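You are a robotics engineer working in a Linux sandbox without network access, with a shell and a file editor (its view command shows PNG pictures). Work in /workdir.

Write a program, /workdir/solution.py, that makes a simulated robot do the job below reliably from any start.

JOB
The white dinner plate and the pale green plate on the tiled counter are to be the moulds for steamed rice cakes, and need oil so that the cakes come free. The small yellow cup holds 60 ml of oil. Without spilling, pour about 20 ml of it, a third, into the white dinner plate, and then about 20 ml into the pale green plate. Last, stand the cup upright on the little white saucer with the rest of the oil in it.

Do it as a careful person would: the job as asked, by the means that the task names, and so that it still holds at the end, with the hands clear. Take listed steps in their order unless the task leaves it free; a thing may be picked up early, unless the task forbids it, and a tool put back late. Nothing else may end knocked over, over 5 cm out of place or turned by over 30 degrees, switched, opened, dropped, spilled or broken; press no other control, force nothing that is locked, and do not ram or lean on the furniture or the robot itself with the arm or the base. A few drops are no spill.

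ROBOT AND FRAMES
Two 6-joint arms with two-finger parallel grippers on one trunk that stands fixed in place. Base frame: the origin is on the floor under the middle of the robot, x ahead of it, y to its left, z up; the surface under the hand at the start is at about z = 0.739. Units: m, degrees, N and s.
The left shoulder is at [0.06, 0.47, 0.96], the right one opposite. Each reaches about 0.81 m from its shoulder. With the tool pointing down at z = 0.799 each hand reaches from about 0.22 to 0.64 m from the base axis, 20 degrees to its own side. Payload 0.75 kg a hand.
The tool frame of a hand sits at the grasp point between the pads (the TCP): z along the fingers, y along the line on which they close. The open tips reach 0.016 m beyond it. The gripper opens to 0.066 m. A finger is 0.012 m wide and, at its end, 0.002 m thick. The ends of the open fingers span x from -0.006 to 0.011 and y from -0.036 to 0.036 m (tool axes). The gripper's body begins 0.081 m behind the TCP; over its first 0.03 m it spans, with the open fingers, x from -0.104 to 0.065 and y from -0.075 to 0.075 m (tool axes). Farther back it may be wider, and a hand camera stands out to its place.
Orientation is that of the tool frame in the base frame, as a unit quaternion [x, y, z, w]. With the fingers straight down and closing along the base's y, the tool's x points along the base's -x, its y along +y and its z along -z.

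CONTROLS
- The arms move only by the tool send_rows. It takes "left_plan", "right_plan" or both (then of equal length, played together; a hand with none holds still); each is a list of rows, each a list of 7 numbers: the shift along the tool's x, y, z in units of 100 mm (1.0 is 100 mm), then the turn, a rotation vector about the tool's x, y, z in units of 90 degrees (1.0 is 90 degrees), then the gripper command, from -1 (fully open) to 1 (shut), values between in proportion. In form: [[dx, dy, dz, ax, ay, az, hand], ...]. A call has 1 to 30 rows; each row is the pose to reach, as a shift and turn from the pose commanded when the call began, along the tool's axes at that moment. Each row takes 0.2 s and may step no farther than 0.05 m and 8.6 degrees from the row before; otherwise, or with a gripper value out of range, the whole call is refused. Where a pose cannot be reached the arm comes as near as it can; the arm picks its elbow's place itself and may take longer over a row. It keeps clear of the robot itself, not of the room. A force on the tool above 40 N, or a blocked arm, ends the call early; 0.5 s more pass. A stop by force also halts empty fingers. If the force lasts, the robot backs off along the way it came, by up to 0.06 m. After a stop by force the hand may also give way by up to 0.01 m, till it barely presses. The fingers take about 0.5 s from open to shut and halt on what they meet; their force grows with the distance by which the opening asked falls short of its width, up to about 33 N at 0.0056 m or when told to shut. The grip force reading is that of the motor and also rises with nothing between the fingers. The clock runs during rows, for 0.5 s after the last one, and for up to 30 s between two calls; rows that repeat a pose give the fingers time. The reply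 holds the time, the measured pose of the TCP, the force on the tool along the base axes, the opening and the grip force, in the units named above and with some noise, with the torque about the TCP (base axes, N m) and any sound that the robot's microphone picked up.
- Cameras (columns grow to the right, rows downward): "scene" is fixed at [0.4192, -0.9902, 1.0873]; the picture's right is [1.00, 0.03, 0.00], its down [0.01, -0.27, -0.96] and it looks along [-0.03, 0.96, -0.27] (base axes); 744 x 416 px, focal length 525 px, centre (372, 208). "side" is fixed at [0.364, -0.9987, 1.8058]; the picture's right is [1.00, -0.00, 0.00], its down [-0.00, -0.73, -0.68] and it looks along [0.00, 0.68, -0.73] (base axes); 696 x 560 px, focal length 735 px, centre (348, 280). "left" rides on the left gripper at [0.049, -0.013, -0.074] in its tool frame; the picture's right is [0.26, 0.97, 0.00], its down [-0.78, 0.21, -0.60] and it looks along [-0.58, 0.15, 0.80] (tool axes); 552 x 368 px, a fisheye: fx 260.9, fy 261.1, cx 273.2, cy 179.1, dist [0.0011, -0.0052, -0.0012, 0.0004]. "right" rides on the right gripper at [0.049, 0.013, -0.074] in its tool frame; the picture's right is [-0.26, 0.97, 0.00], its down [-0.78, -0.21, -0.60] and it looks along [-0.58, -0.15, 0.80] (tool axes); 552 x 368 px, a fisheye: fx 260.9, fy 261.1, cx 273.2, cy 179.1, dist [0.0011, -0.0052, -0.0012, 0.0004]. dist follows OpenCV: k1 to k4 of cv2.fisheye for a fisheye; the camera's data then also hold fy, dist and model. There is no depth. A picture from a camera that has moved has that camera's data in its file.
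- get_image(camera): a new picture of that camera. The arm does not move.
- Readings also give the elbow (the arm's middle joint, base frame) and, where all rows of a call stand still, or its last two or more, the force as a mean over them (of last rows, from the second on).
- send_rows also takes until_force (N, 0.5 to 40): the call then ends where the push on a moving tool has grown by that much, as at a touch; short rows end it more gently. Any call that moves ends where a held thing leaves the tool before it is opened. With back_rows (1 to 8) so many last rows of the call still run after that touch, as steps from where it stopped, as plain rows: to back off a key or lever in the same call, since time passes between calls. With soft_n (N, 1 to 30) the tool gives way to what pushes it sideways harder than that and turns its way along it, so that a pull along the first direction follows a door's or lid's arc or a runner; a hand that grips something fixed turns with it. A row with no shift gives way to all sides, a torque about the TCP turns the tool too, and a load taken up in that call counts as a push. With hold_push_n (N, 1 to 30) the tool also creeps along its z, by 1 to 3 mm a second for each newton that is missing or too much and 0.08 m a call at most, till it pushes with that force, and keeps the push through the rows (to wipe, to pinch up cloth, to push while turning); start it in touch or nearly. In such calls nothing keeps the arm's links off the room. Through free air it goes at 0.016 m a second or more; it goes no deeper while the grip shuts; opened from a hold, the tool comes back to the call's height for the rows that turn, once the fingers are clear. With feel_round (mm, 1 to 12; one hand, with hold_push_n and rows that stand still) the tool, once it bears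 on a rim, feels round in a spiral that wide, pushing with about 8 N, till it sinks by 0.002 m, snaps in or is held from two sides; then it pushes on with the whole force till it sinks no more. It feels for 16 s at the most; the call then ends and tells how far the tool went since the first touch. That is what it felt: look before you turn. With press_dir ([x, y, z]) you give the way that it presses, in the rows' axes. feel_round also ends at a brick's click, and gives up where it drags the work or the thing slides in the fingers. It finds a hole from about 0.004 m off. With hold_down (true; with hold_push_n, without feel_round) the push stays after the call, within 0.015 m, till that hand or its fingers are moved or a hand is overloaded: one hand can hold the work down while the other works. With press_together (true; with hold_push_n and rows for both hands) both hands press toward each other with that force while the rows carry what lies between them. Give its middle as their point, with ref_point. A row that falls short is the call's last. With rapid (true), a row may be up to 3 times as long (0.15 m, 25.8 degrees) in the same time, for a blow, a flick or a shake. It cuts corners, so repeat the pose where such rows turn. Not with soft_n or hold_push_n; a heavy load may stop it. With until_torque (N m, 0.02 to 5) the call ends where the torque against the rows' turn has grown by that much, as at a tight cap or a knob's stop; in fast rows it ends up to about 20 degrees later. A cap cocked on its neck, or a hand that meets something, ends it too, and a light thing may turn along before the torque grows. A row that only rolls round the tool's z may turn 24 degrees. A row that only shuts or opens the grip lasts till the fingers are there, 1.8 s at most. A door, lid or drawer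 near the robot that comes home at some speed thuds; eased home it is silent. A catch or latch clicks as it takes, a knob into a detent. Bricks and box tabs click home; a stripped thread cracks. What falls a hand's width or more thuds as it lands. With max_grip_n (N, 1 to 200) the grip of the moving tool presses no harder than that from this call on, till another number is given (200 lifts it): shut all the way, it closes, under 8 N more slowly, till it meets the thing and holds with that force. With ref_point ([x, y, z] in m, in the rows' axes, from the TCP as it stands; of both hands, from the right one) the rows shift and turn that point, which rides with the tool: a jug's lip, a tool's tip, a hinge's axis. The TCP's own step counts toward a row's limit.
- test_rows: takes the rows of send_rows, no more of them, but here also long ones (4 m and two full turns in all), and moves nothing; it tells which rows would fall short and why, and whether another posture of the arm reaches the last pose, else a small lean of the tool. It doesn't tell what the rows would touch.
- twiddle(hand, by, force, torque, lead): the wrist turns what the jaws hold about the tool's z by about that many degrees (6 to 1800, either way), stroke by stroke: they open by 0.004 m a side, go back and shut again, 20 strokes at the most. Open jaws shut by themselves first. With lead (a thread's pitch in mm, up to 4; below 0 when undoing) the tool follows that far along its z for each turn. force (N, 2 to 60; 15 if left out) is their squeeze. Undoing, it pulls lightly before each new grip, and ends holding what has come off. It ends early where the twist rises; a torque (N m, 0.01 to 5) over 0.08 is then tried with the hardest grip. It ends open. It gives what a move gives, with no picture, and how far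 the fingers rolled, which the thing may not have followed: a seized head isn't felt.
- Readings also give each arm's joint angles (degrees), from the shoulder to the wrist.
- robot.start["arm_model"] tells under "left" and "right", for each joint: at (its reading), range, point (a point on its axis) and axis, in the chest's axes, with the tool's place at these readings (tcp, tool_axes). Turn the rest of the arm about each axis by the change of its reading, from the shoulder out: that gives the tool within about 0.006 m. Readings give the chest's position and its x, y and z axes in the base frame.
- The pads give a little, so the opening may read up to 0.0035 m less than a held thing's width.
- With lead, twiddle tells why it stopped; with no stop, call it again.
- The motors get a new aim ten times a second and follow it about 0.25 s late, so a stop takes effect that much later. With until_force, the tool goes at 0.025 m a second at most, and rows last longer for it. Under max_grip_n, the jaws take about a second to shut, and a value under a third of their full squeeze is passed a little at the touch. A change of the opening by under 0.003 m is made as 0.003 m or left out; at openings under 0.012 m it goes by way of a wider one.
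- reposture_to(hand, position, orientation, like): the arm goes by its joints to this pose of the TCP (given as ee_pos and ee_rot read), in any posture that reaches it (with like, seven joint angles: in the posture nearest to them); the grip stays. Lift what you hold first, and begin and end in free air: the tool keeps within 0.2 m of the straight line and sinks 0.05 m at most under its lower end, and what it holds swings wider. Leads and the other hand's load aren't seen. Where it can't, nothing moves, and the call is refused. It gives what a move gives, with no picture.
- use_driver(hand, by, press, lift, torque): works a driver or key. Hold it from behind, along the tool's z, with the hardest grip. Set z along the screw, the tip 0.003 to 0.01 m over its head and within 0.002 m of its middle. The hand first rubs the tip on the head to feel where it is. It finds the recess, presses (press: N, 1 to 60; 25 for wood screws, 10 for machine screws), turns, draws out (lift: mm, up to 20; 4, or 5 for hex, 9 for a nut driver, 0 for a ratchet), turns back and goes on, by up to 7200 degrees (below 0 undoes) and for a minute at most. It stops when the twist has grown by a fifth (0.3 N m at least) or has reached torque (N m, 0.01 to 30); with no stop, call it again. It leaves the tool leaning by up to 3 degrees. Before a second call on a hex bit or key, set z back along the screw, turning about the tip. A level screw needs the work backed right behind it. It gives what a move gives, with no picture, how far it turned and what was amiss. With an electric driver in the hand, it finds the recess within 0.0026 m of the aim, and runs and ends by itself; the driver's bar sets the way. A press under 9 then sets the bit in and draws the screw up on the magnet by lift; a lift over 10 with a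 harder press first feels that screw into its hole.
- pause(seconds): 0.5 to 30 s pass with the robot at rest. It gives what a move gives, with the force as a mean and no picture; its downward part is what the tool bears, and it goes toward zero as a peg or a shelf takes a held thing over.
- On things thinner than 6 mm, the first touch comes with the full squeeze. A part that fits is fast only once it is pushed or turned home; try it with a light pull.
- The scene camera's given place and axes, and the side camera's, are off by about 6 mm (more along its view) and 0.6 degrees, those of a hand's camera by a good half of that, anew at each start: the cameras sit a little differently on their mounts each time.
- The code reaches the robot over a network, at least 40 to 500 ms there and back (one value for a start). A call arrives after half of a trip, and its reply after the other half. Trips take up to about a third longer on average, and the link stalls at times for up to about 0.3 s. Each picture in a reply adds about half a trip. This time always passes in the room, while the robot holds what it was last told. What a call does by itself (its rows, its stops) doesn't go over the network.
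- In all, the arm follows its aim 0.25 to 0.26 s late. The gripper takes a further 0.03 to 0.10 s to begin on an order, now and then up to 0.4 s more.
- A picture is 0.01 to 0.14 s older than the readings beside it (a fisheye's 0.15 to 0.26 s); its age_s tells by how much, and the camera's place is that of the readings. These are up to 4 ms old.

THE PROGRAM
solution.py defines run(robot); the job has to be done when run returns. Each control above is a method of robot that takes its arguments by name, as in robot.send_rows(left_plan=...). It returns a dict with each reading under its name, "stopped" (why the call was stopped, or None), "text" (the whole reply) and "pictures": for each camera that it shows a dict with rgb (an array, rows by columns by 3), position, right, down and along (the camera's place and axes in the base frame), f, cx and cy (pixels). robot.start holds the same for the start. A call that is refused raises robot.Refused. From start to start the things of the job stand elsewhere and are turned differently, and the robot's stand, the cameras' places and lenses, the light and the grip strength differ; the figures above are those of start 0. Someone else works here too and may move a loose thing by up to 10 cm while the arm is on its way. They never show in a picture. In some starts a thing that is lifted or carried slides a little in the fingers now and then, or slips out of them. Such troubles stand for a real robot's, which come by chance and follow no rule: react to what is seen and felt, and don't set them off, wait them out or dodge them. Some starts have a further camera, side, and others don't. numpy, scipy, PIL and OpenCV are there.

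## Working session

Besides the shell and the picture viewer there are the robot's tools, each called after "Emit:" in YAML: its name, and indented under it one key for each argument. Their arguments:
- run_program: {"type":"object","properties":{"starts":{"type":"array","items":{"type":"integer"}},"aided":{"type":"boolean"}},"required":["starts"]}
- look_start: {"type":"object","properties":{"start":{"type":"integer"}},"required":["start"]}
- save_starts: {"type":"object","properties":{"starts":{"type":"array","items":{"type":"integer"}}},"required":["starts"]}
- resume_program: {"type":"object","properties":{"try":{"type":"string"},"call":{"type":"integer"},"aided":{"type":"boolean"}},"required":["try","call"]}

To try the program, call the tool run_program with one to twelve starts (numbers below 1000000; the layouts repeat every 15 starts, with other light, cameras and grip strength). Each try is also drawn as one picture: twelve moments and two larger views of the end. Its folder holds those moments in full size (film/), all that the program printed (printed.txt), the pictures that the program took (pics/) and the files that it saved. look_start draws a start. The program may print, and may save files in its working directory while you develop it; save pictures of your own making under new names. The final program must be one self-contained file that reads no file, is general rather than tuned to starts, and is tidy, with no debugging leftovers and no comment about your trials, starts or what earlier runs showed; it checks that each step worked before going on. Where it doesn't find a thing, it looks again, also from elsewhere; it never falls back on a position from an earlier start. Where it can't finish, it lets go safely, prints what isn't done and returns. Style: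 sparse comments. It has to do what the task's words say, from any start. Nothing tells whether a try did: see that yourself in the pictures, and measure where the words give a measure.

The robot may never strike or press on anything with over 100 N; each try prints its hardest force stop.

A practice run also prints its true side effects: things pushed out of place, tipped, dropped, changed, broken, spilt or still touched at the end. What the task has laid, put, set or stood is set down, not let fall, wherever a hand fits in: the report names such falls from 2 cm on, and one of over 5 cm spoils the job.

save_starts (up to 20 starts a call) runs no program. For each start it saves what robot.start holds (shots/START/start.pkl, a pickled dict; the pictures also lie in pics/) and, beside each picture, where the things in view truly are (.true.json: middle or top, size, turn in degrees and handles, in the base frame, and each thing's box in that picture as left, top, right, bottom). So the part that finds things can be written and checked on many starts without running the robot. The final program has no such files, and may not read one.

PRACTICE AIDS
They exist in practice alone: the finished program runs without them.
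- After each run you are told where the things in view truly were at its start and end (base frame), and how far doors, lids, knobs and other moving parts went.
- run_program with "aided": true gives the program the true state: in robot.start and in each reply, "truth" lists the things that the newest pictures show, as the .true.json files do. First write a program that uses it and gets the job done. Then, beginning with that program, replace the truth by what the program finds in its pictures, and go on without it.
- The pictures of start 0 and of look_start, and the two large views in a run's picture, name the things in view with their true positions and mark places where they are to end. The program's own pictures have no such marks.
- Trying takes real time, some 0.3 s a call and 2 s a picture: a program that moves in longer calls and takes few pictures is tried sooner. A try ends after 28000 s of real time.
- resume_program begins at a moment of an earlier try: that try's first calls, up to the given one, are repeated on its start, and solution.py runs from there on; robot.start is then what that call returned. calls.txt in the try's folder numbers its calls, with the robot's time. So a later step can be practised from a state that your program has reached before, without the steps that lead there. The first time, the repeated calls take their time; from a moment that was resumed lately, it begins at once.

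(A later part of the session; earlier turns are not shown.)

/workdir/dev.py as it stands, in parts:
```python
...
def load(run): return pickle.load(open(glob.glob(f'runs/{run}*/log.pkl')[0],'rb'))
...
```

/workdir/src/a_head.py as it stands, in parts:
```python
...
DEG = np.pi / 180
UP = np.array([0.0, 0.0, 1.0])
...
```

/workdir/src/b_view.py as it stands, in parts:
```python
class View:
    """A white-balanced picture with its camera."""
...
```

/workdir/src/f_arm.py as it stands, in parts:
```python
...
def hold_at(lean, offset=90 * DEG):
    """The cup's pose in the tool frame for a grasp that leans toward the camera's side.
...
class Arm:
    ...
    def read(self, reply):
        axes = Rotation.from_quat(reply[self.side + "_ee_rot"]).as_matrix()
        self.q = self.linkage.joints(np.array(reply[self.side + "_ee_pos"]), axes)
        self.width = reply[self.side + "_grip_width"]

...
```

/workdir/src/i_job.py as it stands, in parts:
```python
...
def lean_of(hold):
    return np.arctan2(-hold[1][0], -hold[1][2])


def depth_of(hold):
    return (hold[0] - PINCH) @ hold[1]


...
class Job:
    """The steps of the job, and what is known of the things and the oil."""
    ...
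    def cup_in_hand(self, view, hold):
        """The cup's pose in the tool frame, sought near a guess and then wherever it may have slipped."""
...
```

View /workdir/v/ends039.png

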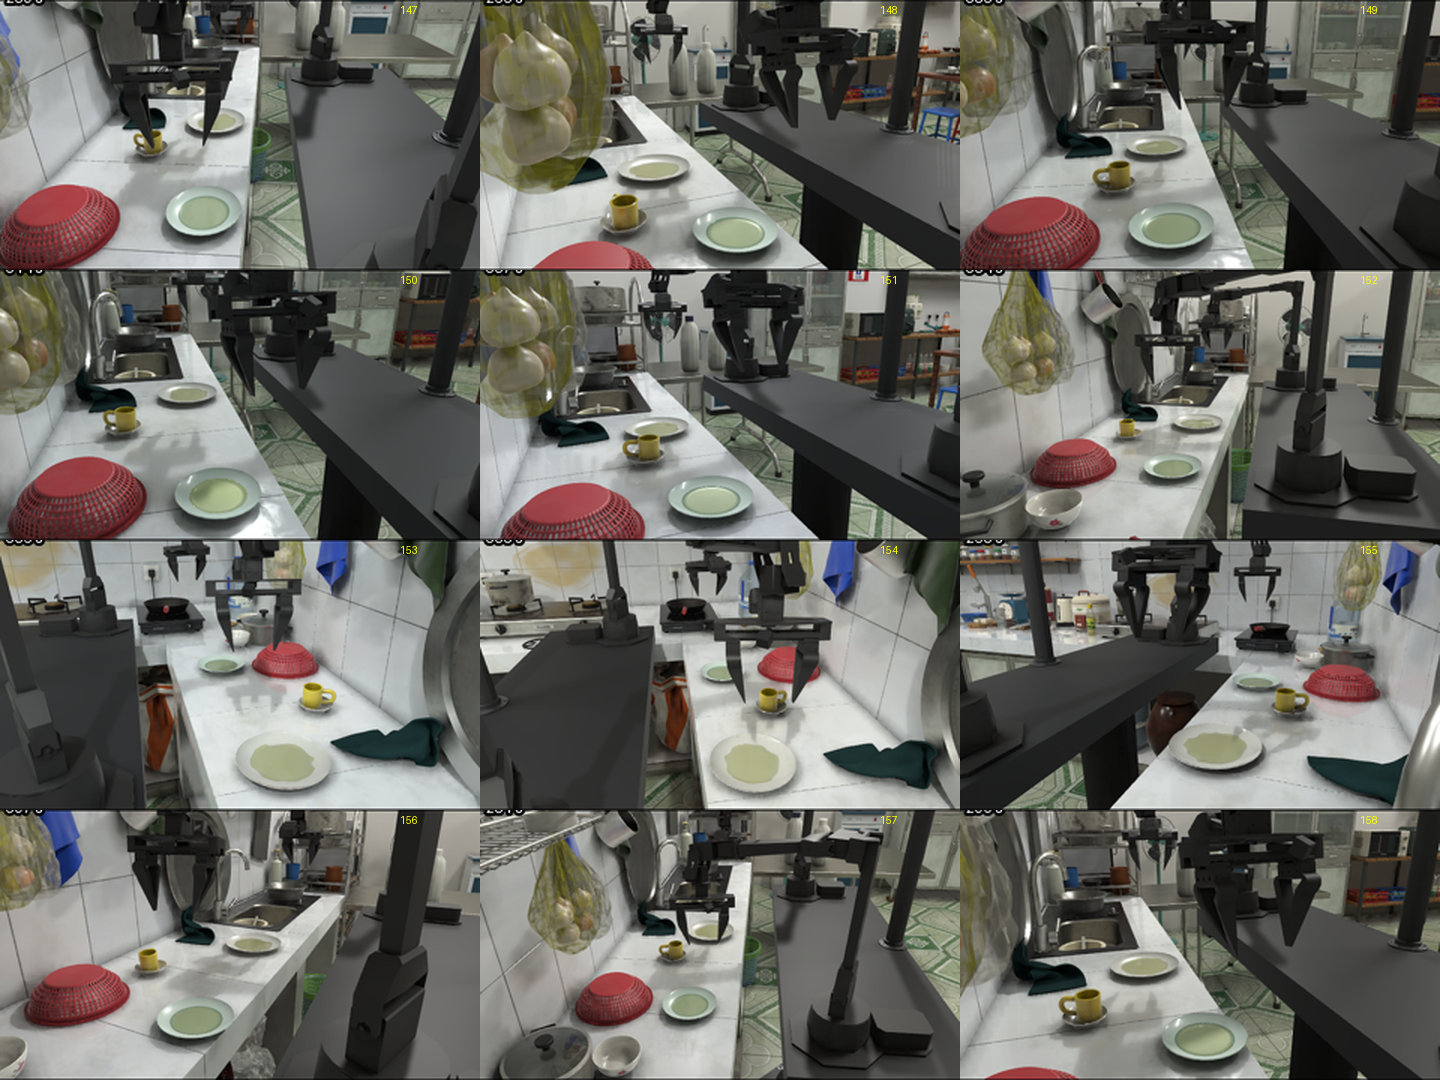

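```bash
cd /workdir && cat t77.py && cat > t95.py <<'E'
"""Depth and lean of the cup in the fingers over a try: python3 t95.py 039"""
import sys, glob, json, os
from multiprocessing import Pool
from PIL import Image
exec("\n".join(open(f).read() for f in sorted(glob.glob('/workdir/src/*.py'))))
cv2.setNumThreads(1)
def pic(f):
    d = json.load(open(f[:-4] + '.json')); d['rgb'] = np.array(Image.open(f).convert('RGB')); return d
def one(d):
    gain = {s: View(pic(f'{d}/pics/000_{s}.png')).gain for s in ('left', 'right')}
    out = []
    for f in sorted(glob.glob(d + '/pics/*.png')):
        n, side = os.path.basename(f)[:-4].split('_')
        if side not in gain or n == '000': continue
        v = View(pic(f), gain[side]); s = 1 if side == 'left' else -1
        u, _, vt = np.linalg.svd(np.array([[.26 * s, .97, 0], [-.78, .21 * s, -.6], [-.58, .15 * s, .8]]).T)
        axes = v.axes @ (u @ vt).T; position = v.position - axes @ [.049, -.013 * s, -.074]
        if position[2] > .83:
            if out and out[-1] != '|': out.append('|')
            continue
        v.tool = position, axes
        lean = np.arctan2(-(UP @ axes)[0], -(UP @ axes)[2])
        h = Job.cup_in_hand(None, v, hold_at(lean))
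        out.append(f"{int(n)}{side[0]}:{depth_of(h)*1000:.0f}/{(lean_of(h)-lean)/DEG:.0f}" if h else '-')
    return d.split('_')[-1] + ' ' + ' '.join(out)
if __name__ == '__main__':
    with Pool(4) as p:
        for l in p.imap(one, sorted(glob.glob(f'/workdir/runs/{sys.argv[1]}_*'))): print(l)
E
time python3 t95.py 039
```

```text
"""hold and level in the saved pictures of a try: t77.py RUN_startN pic,pic"""
from gauge_run import *
d='runs/'+sys.argv[1]; np.set_printoptions(precision=1,suppress=True)
gain = {s: View(pic(f'{d}/pics/000_{s}.png')).gain for s in ('left', 'right')}
for n in sys.argv[2].split(','):
    f=glob.glob(f'{d}/pics/{int(n):03d}_*.png')[0]; side=f[:-4].split('_')[-1]
    v = View(pic(f), gain[side]); s = 1 if side == 'left' else -1
    u, _, vt = np.linalg.svd(np.array([[.26 * s, .97, 0], [-.78, .21 * s, -.6], [-.58, .15 * s, .8]]).T)
    axes = v.axes @ (u @ vt).T; position = v.position - axes @ [.049, -.013 * s, -.074]
    h = hold_at(np.arctan2(-(UP @ axes)[0], -(UP @ axes)[2]))
    cup = track_cup(v, [(position + axes @ m, axes @ a) for m, a in (slipped(h, k * DEG, z) for k in range(-24,25,8) for z in (0,.012,.024))], .012)
    m,a=(cup['middle']-position)@axes,cup['axis']@axes
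    print(n,side,'tcp',position*1e3,'facing',round(bearing(axes[:,0])/DEG),'tool lean',round(lean_of(h)/DEG),'hold',m*1e3,'lean',round(lean_of((m,a))/DEG),'depth',round((m-PINCH)@a*1e3),'world tilt',cup['axis'][:2]/DEG,'rim',cup['middle']*1e3,is_cup(cup))
start147 10r:-27/1 14r:16/1 20r:24/1 21r:24/1 22r:24/1 38r:24/-0 40r:24/-0 43r:24/-0 45r:24/-1 47r:24/-1 56r:24/-1 65r:24/-2 66r:24/-2 | 72r:24/-0 74r:24/-0 76r:25/1 84r:24/2 | 103l:-22/-1 106l:23/-1 112l:28/-1 113l:28/-1 114l:29/-1 118l:29/-0 120l:28/1 122l:29/2 126l:29/1 134l:29/1 135l:29/1 | 139l:29/1 141l:29/1 143l:29/1 146l:29/1 149l:29/1 | - 168r:21/2 175r:25/1 182r:26/2 184r:26/3 186r:25/3 188r:26/3 |
start148 10r:-23/-1 14r:25/-1 20r:31/-0 21r:31/-1 22r:31/-1 29r:31/-0 32r:31/0 34r:31/-0 36r:31/0 39r:31/0 41r:31/0 49r:31/1 59r:31/1 60r:31/1 | 66r:31/1 68r:31/1 70r:31/1 73r:32/5 76r:32/5 | 94l:-28/2 97l:19/2 105l:25/2 106l:25/2 107l:25/2 110l:25/2 112l:25/2 115l:25/2 119l:25/2 127l:25/2 128l:25/2 130l:25/2 138l:25/2 139l:25/2 | 144l:25/2 146l:25/2 149l:25/2 152l:25/2 | - 170l:20/-2 176l:26/-2 181l:26/-0 183l:26/1 185l:26/1 188l:26/4 |
start149 11l:-22/-2 14l:19/-2 21l:27/-2 | 35l:27/3 | 55r:-18/2 59r:19/1 65r:28/2 66r:28/2 68r:28/2 80r:28/0 82r:28/0 84r:28/-0 87r:28/-0 89r:28/-0 98r:28/-1 106r:28/-1 107r:28/-1 | 112r:28/-1 115r:28/-1 117r:28/-1 123r:28/-0 | 139l:-20/-1 143l:17/-1 149l:27/-1 150l:27/-1 151l:27/-1 157l:26/-1 159l:26/-1 161l:26/-1 163l:26/-1 167l:26/-1 174l:26/-1 175l:26/-1 | 180l:26/-2 182l:26/-2 184l:26/-2 189l:27/-1 | 204l:-24/3 207l:23/3 213l:26/3 217l:26/1 219l:26/1 221l:26/0 223l:26/-1 |
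start150 10r:-26/-0 14r:19/-1 20r:24/-1 21r:24/-1 22r:24/-1 32r:24/2 34r:25/2 37r:24/2 39r:25/2 41r:25/3 44r:24/3 52r:24/1 61r:24/0 62r:24/0 | 68r:24/1 70r:25/1 73r:24/1 84r:27/-2 | 102l:-24/-3 105l:20/-3 112l:31/-5 113l:31/-5 114l:31/-5 119l:31/-2 122l:31/-0 124l:31/1 126l:31/2 130l:31/1 138l:31/1 139l:31/1 | 143l:31/1 145l:31/1 147l:31/1 150l:32/-0 153l:32/0 | 169r:-17/1 172r:22/-0 178r:7/2 188r:8/0 | - 201r:22/-0 207r:25/-0 215r:25/4 218r:25/5 220r:25/4 222r:25/5 |
start151 14r:26/2 21r:32/2 22r:32/2 23r:32/1 30r:32/-1 33r:32/-1 35r:32/-2 38r:32/-2 40r:32/-2 49r:33/-8 50r:33/-8 59r:33/-4 60r:33/-4 | 66r:33/-3 68r:33/-3 71r:33/-3 73r:33/-3 78r:33/-3 | 97l:-16/1 100l:20/1 108l:30/1 109l:30/1 110l:30/1 114l:5/-1 125l:7/1 | 135l:-23/1 139l:24/1 146l:31/1 147l:31/1 148l:31/1 151l:31/1 153l:31/1 156l:24/2 158l:24/1 159l:24/1 160l:24/1 162l:24/1 166l:24/1 173l:24/1 174l:24/1 | 179l:24/1 181l:24/2 183l:24/1 185l:24/1 191l:24/1 | 206r:-17/1 210r:23/2 216r:32/2 221r:32/1 223r:32/1 225r:32/0 227r:32/-0 |
start152 10l:-23/-2 14l:24/-2 21l:30/-2 | 30l:30/-2 | 53r:27/1 60r:34/1 61r:34/1 62r:34/1 68r:34/1 70r:34/1 73r:34/1 75r:34/1 77r:34/0 80r:34/0 88r:34/-1 97r:34/-1 98r:34/-1 | 104r:34/0 106r:34/1 108r:34/1 110r:34/1 113r:34/1 | 129l:-22/-2 133l:23/-2 140l:31/-2 141l:31/-2 142l:31/-2 149l:31/-1 151l:31/0 153l:31/1 156l:31/1 159l:31/1 167l:31/2 168l:31/2 | 172l:31/2 174l:31/2 176l:31/2 182l:31/2 | - 200l:26/1 206l:32/-1 214l:33/-1 216l:34/1 218l:34/2 220l:34/3 |
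start153 10r:-18/0 14r:26/-0 21r:34/0 22r:34/0 23r:34/0 47r:34/2 49r:34/2 52r:34/2 54r:34/2 56r:34/2 59r:34/2 67r:34/4 77r:34/1 78r:34/1 | 84r:36/5 86r:36/5 89r:36/6 100r:37/7 | 117l:-23/-1 120l:18/-1 127l:27/-1 128l:27/-1 129l:27/-1 134l:27/-1 136l:27/-1 139l:27/-1 143l:27/-1 151l:27/-2 152l:26/-2 | 156l:26/-2 158l:26/-2 160l:27/-4 165l:27/-4 | 181r:-11/2 184r:27/2 190r:32/2 193r:5/30 203r:6/30 | 213r:-17/2 216r:25/2 222r:32/2 229r:32/2 231r:32/2 234r:32/2 236r:32/2 |
start154 10l:-22/-3 14l:21/-3 20l:30/-3 | 30l:30/-1 | 50r:-28/-3 53r:18/-3 61r:28/-3 62r:28/-3 63r:28/-3 72r:28/-0 75r:29/1 77r:28/1 79r:28/2 82r:28/2 90r:30/-1 99r:30/1 100r:30/1 | 105r:30/1 108r:30/1 110r:30/2 112r:30/2 116r:31/2 | 132l:-20/2 136l:22/2 141l:29/2 142l:29/2 143l:29/2 151l:29/2 154l:29/2 156l:29/2 158l:29/2 161l:29/2 169l:29/1 170l:29/1 | 175l:29/1 177l:29/1 179l:29/2 185l:30/-1 | - 203l:24/-2 208l:31/-2 212l:31/-2 214l:31/-2 216l:31/-2 218l:32/4 |
start155 10r:-22/1 14r:22/1 21r:28/1 28r:33/1 29r:33/1 30r:33/1 41r:33/1 43r:33/1 46r:33/2 48r:33/1 50r:33/1 53r:33/1 61r:33/1 70r:33/1 71r:33/1 | 77r:33/1 79r:33/2 82r:33/2 85r:33/2 | 107l:21/0 114l:31/0 116l:31/0 117l:31/0 125l:31/0 127l:31/0 129l:31/0 134l:31/0 142l:31/-0 143l:31/-0 | 148l:31/0 150l:31/0 153l:31/0 158l:31/0 | 173l:-22/0 176l:22/0 182l:28/0 185l:28/0 187l:28/0 189l:28/0 192l:28/1 |
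start156 13l:-21/0 17l:21/-0 24l:27/-0 | 45l:27/-1 | 65r:-19/0 69r:25/0 75r:35/-0 76r:35/-0 77r:35/0 85r:35/-1 87r:35/-2 90r:35/-2 92r:35/-2 94r:35/-2 97r:35/-2 105r:35/1 114r:35/1 115r:35/1 | 120r:35/0 123r:35/0 125r:35/0 128r:35/0 | 148l:20/-1 155l:26/-1 156l:26/-1 157l:26/-2 166l:26/0 168l:26/1 171l:26/1 175l:26/2 183l:26/2 184l:26/2 186l:26/2 193l:26/2 194l:26/2 | 200l:26/1 202l:26/1 204l:26/1 210l:26/1 | - 228l:19/1 234l:27/1 242l:28/-5 244l:28/-5 246l:28/-5 248l:28/-5 |
start157 15r:-21/2 18r:20/2 26r:28/2 27r:28/2 28r:28/2 34r:28/2 37r:28/2 39r:28/1 41r:28/2 44r:28/2 52r:28/2 61r:28/-2 62r:28/-2 | 68r:28/-1 70r:28/-0 73r:28/0 75r:28/1 80r:28/2 | 97l:-20/-0 101l:25/-0 107l:33/-0 108l:33/-0 109l:33/-0 117l:33/-0 119l:33/-0 122l:34/1 125l:33/-0 133l:33/-1 134l:33/-1 | 138l:34/0 140l:33/-1 143l:33/-1 145l:33/-0 150l:33/1 | 165l:-17/-0 169l:25/-0 174l:30/1 179l:31/0 181l:30/3 183l:31/1 185l:31/1 |
start158 11r:-20/0 15r:21/0 22r:35/0 23r:35/0 24r:35/0 35r:35/0 37r:35/0 39r:35/0 42r:35/0 44r:35/0 53r:35/-0 62r:35/-0 63r:35/-0 | 69r:36/-4 71r:36/-4 74r:36/-4 80r:36/-4 | 97l:-23/-1 101l:19/-1 107l:27/-1 108l:27/-1 109l:27/-1 113l:27/-1 115l:27/-0 117l:27/0 122l:27/1 130l:30/6 131l:29/6 | 136l:30/2 139l:30/1 141l:30/-0 143l:30/0 | - 163r:29/1 169r:32/-0 176r:33/3 178r:32/-0 180r:32/1 183r:32/1 |
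real	2m41.190s
user	5m6.386s
sys	0m11.559s
```

```bash
cd /workdir && cmp solution.py final_039.py && echo same && grep -n "^import\|^from" solution.py && echo '--- io/debug' && grep -n "open(\|truth\|print(\|pickle\|\.save\|imwrite\|np.load\|os\.\|sys\.\|sleep" solution.py; echo '--- comments'; grep -n "#" solution.py; echo '--- words'; grep -n -i "trial\|start [0-9]\|earlier\|debug\|todo\|tried\|practice" solution.py; python3 -m pyflakes solution.py 2>&1 | head; sed -n 1,48p solution.py
```

```text
same
2:import cv2
3:import numpy as np
4:from scipy import ndimage
5:from scipy.signal import fftconvolve
6:from scipy.spatial.transform import Rotation
--- io/debug
1448:        print(f"Not done: {', '.join(step[0] for step in steps)}. Reason: {trouble}.")
1452:        print(f"The hands could not be taken clear: {trouble}.")
--- comments
14:# Rim radius and rim height of the dishes.
19:# The cup's frame sits in the middle of its rim, z up. Profiles are (radius, z).
29:# Points of the hand, in the tool frame.
34:# Pinched just above its centre of mass and carried just over the dishes' rims, a cup that slides down
35:# stays upright and meets the counter before its rim leaves the fingers.
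38:# The grip asks for just the opening that gives the full force, so the fingers never snap shut on the cup's rim.
198:    # Neighbouring edge points err alike, so they count as only a few.
429:    # The oil's edge is less yellow and less red than the wall, also where a film of oil clings to it.
443:    # A glint on the oil makes an edge too, but one with no yellow wall right above it.
517:# How far each joint trails its command when it moves backward and forward.
684:            # A miss beyond what friction explains means that the arm's aim is not where it was thought to be.
881:# Places of the right hand from which to look: position, bearing of the view, lean. The first is its rest.
1066:        # The hand comes down low beside the plate; the front and middle of the counter have room for it.
1186:        # If the cup stays behind, the unloaded arm rises higher than told.
1207:        # Looking straight into the cup, the camera sees only its rim, which is found even at a wrong tilt.
1236:        # The hand turns on the way, before it or after it, whichever suits the joints.
1282:        # A leaning cup would rock if let go, so the eased fingers slide down it and guide its rim over its foot.
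1296:            # An arm that has not begun to sink may only be held by its own friction.
1373:        # The film on the cup's wall has to run back before the oil is gauged.
1392:        # The handle reaches over the saucer's rim, so the cup stands a little off the middle.
--- words
187:        def misfit(trial):
188:            return np.sum((view.project(outline(posed(pose, trial))[0]) - edge) * normal, 1)
python3.13: No module named pyflakes
"""Pour a third of the oil into each of two plates and stand the cup on the saucer."""
import cv2
import numpy as np
from scipy import ndimage
from scipy.signal import fftconvolve
from scipy.spatial.transform import Rotation

DEG = np.pi / 180
UP = np.array([0.0, 0.0, 1.0])
COUNTER = 0.739
FULL_ML = 60.0
PORTION_ML = 20.0

# Rim radius and rim height of the dishes.
DISHES = {"dinner plate": (0.096, 0.0205), "green plate": (0.080, 0.0225), "saucer": (0.045, 0.0215)}
PLATES = ("dinner plate", "green plate")
DISH_FLOOR = 0.008

# The cup's frame sits in the middle of its rim, z up. Profiles are (radius, z).
CUP_HEIGHT = 0.055
RIM = np.array([[25.5, -1.5], [23.4, 0.0], [21.4, -1.25]]) / 1000
FOOT = np.array([[24.0, 4.0], [23.0, 1.2], [20.5, 0.0]]) / 1000
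TAPER = 0.03
INNER_DEPTH = 0.050
LIP_BEAD = 0.0017
HANDLE = np.array([[30, -11], [36, -11], [42, -11], [48, -12], [53, -15], [57, -20], [58.5, -26],
                   [57, -32], [53, -37], [48, -40], [42, -41], [36, -41], [30, -41]]) / 1000

# Points of the hand, in the tool frame.
PINCH = np.array([0.0025, 0.0, 0.010])
FINGERTIP = np.array([0.0087, 0.0336, 0.016])
HOUSING = np.array([-0.104, 0.0, -0.081])

# Pinched just above its centre of mass and carried just over the dishes' rims, a cup that slides down
# stays upright and meets the counter before its rim leaves the fingers.
GRASP_DEPTH = 0.028
CARRY = 0.028
# The grip asks for just the opening that gives the full force, so the fingers never snap shut on the cup's rim.
OPEN, FIRM = -1.0, -0.25
LEAST_WIDTH = 0.045


def heading(angle):
    angle = np.asarray(angle, float)
    return np.stack([np.cos(angle), np.sin(angle), np.zeros_like(angle)], -1)


def bearing(vector):
```

```bash
cd /workdir && python3 - <<'E'
import ast,re
src=open('solution.py').read(); t=ast.parse(src)
names=[n.name for n in ast.walk(t) if isinstance(n,(ast.FunctionDef,ast.ClassDef))]
names+=[x.id for n in t.body if isinstance(n,ast.Assign) for tg in n.targets for x in ast.walk(tg) if isinstance(x,ast.Name)]
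print('unused:',[n for n in names if len(re.findall(r'\b'+n+r'\b',src))<2])
E
ls runs/039_start150; cat runs/039_start*/printed.txt | wc -c
```

```text
unused: []
calls.txt
film
film.png
pics
printed.txt
solution.py
0
```

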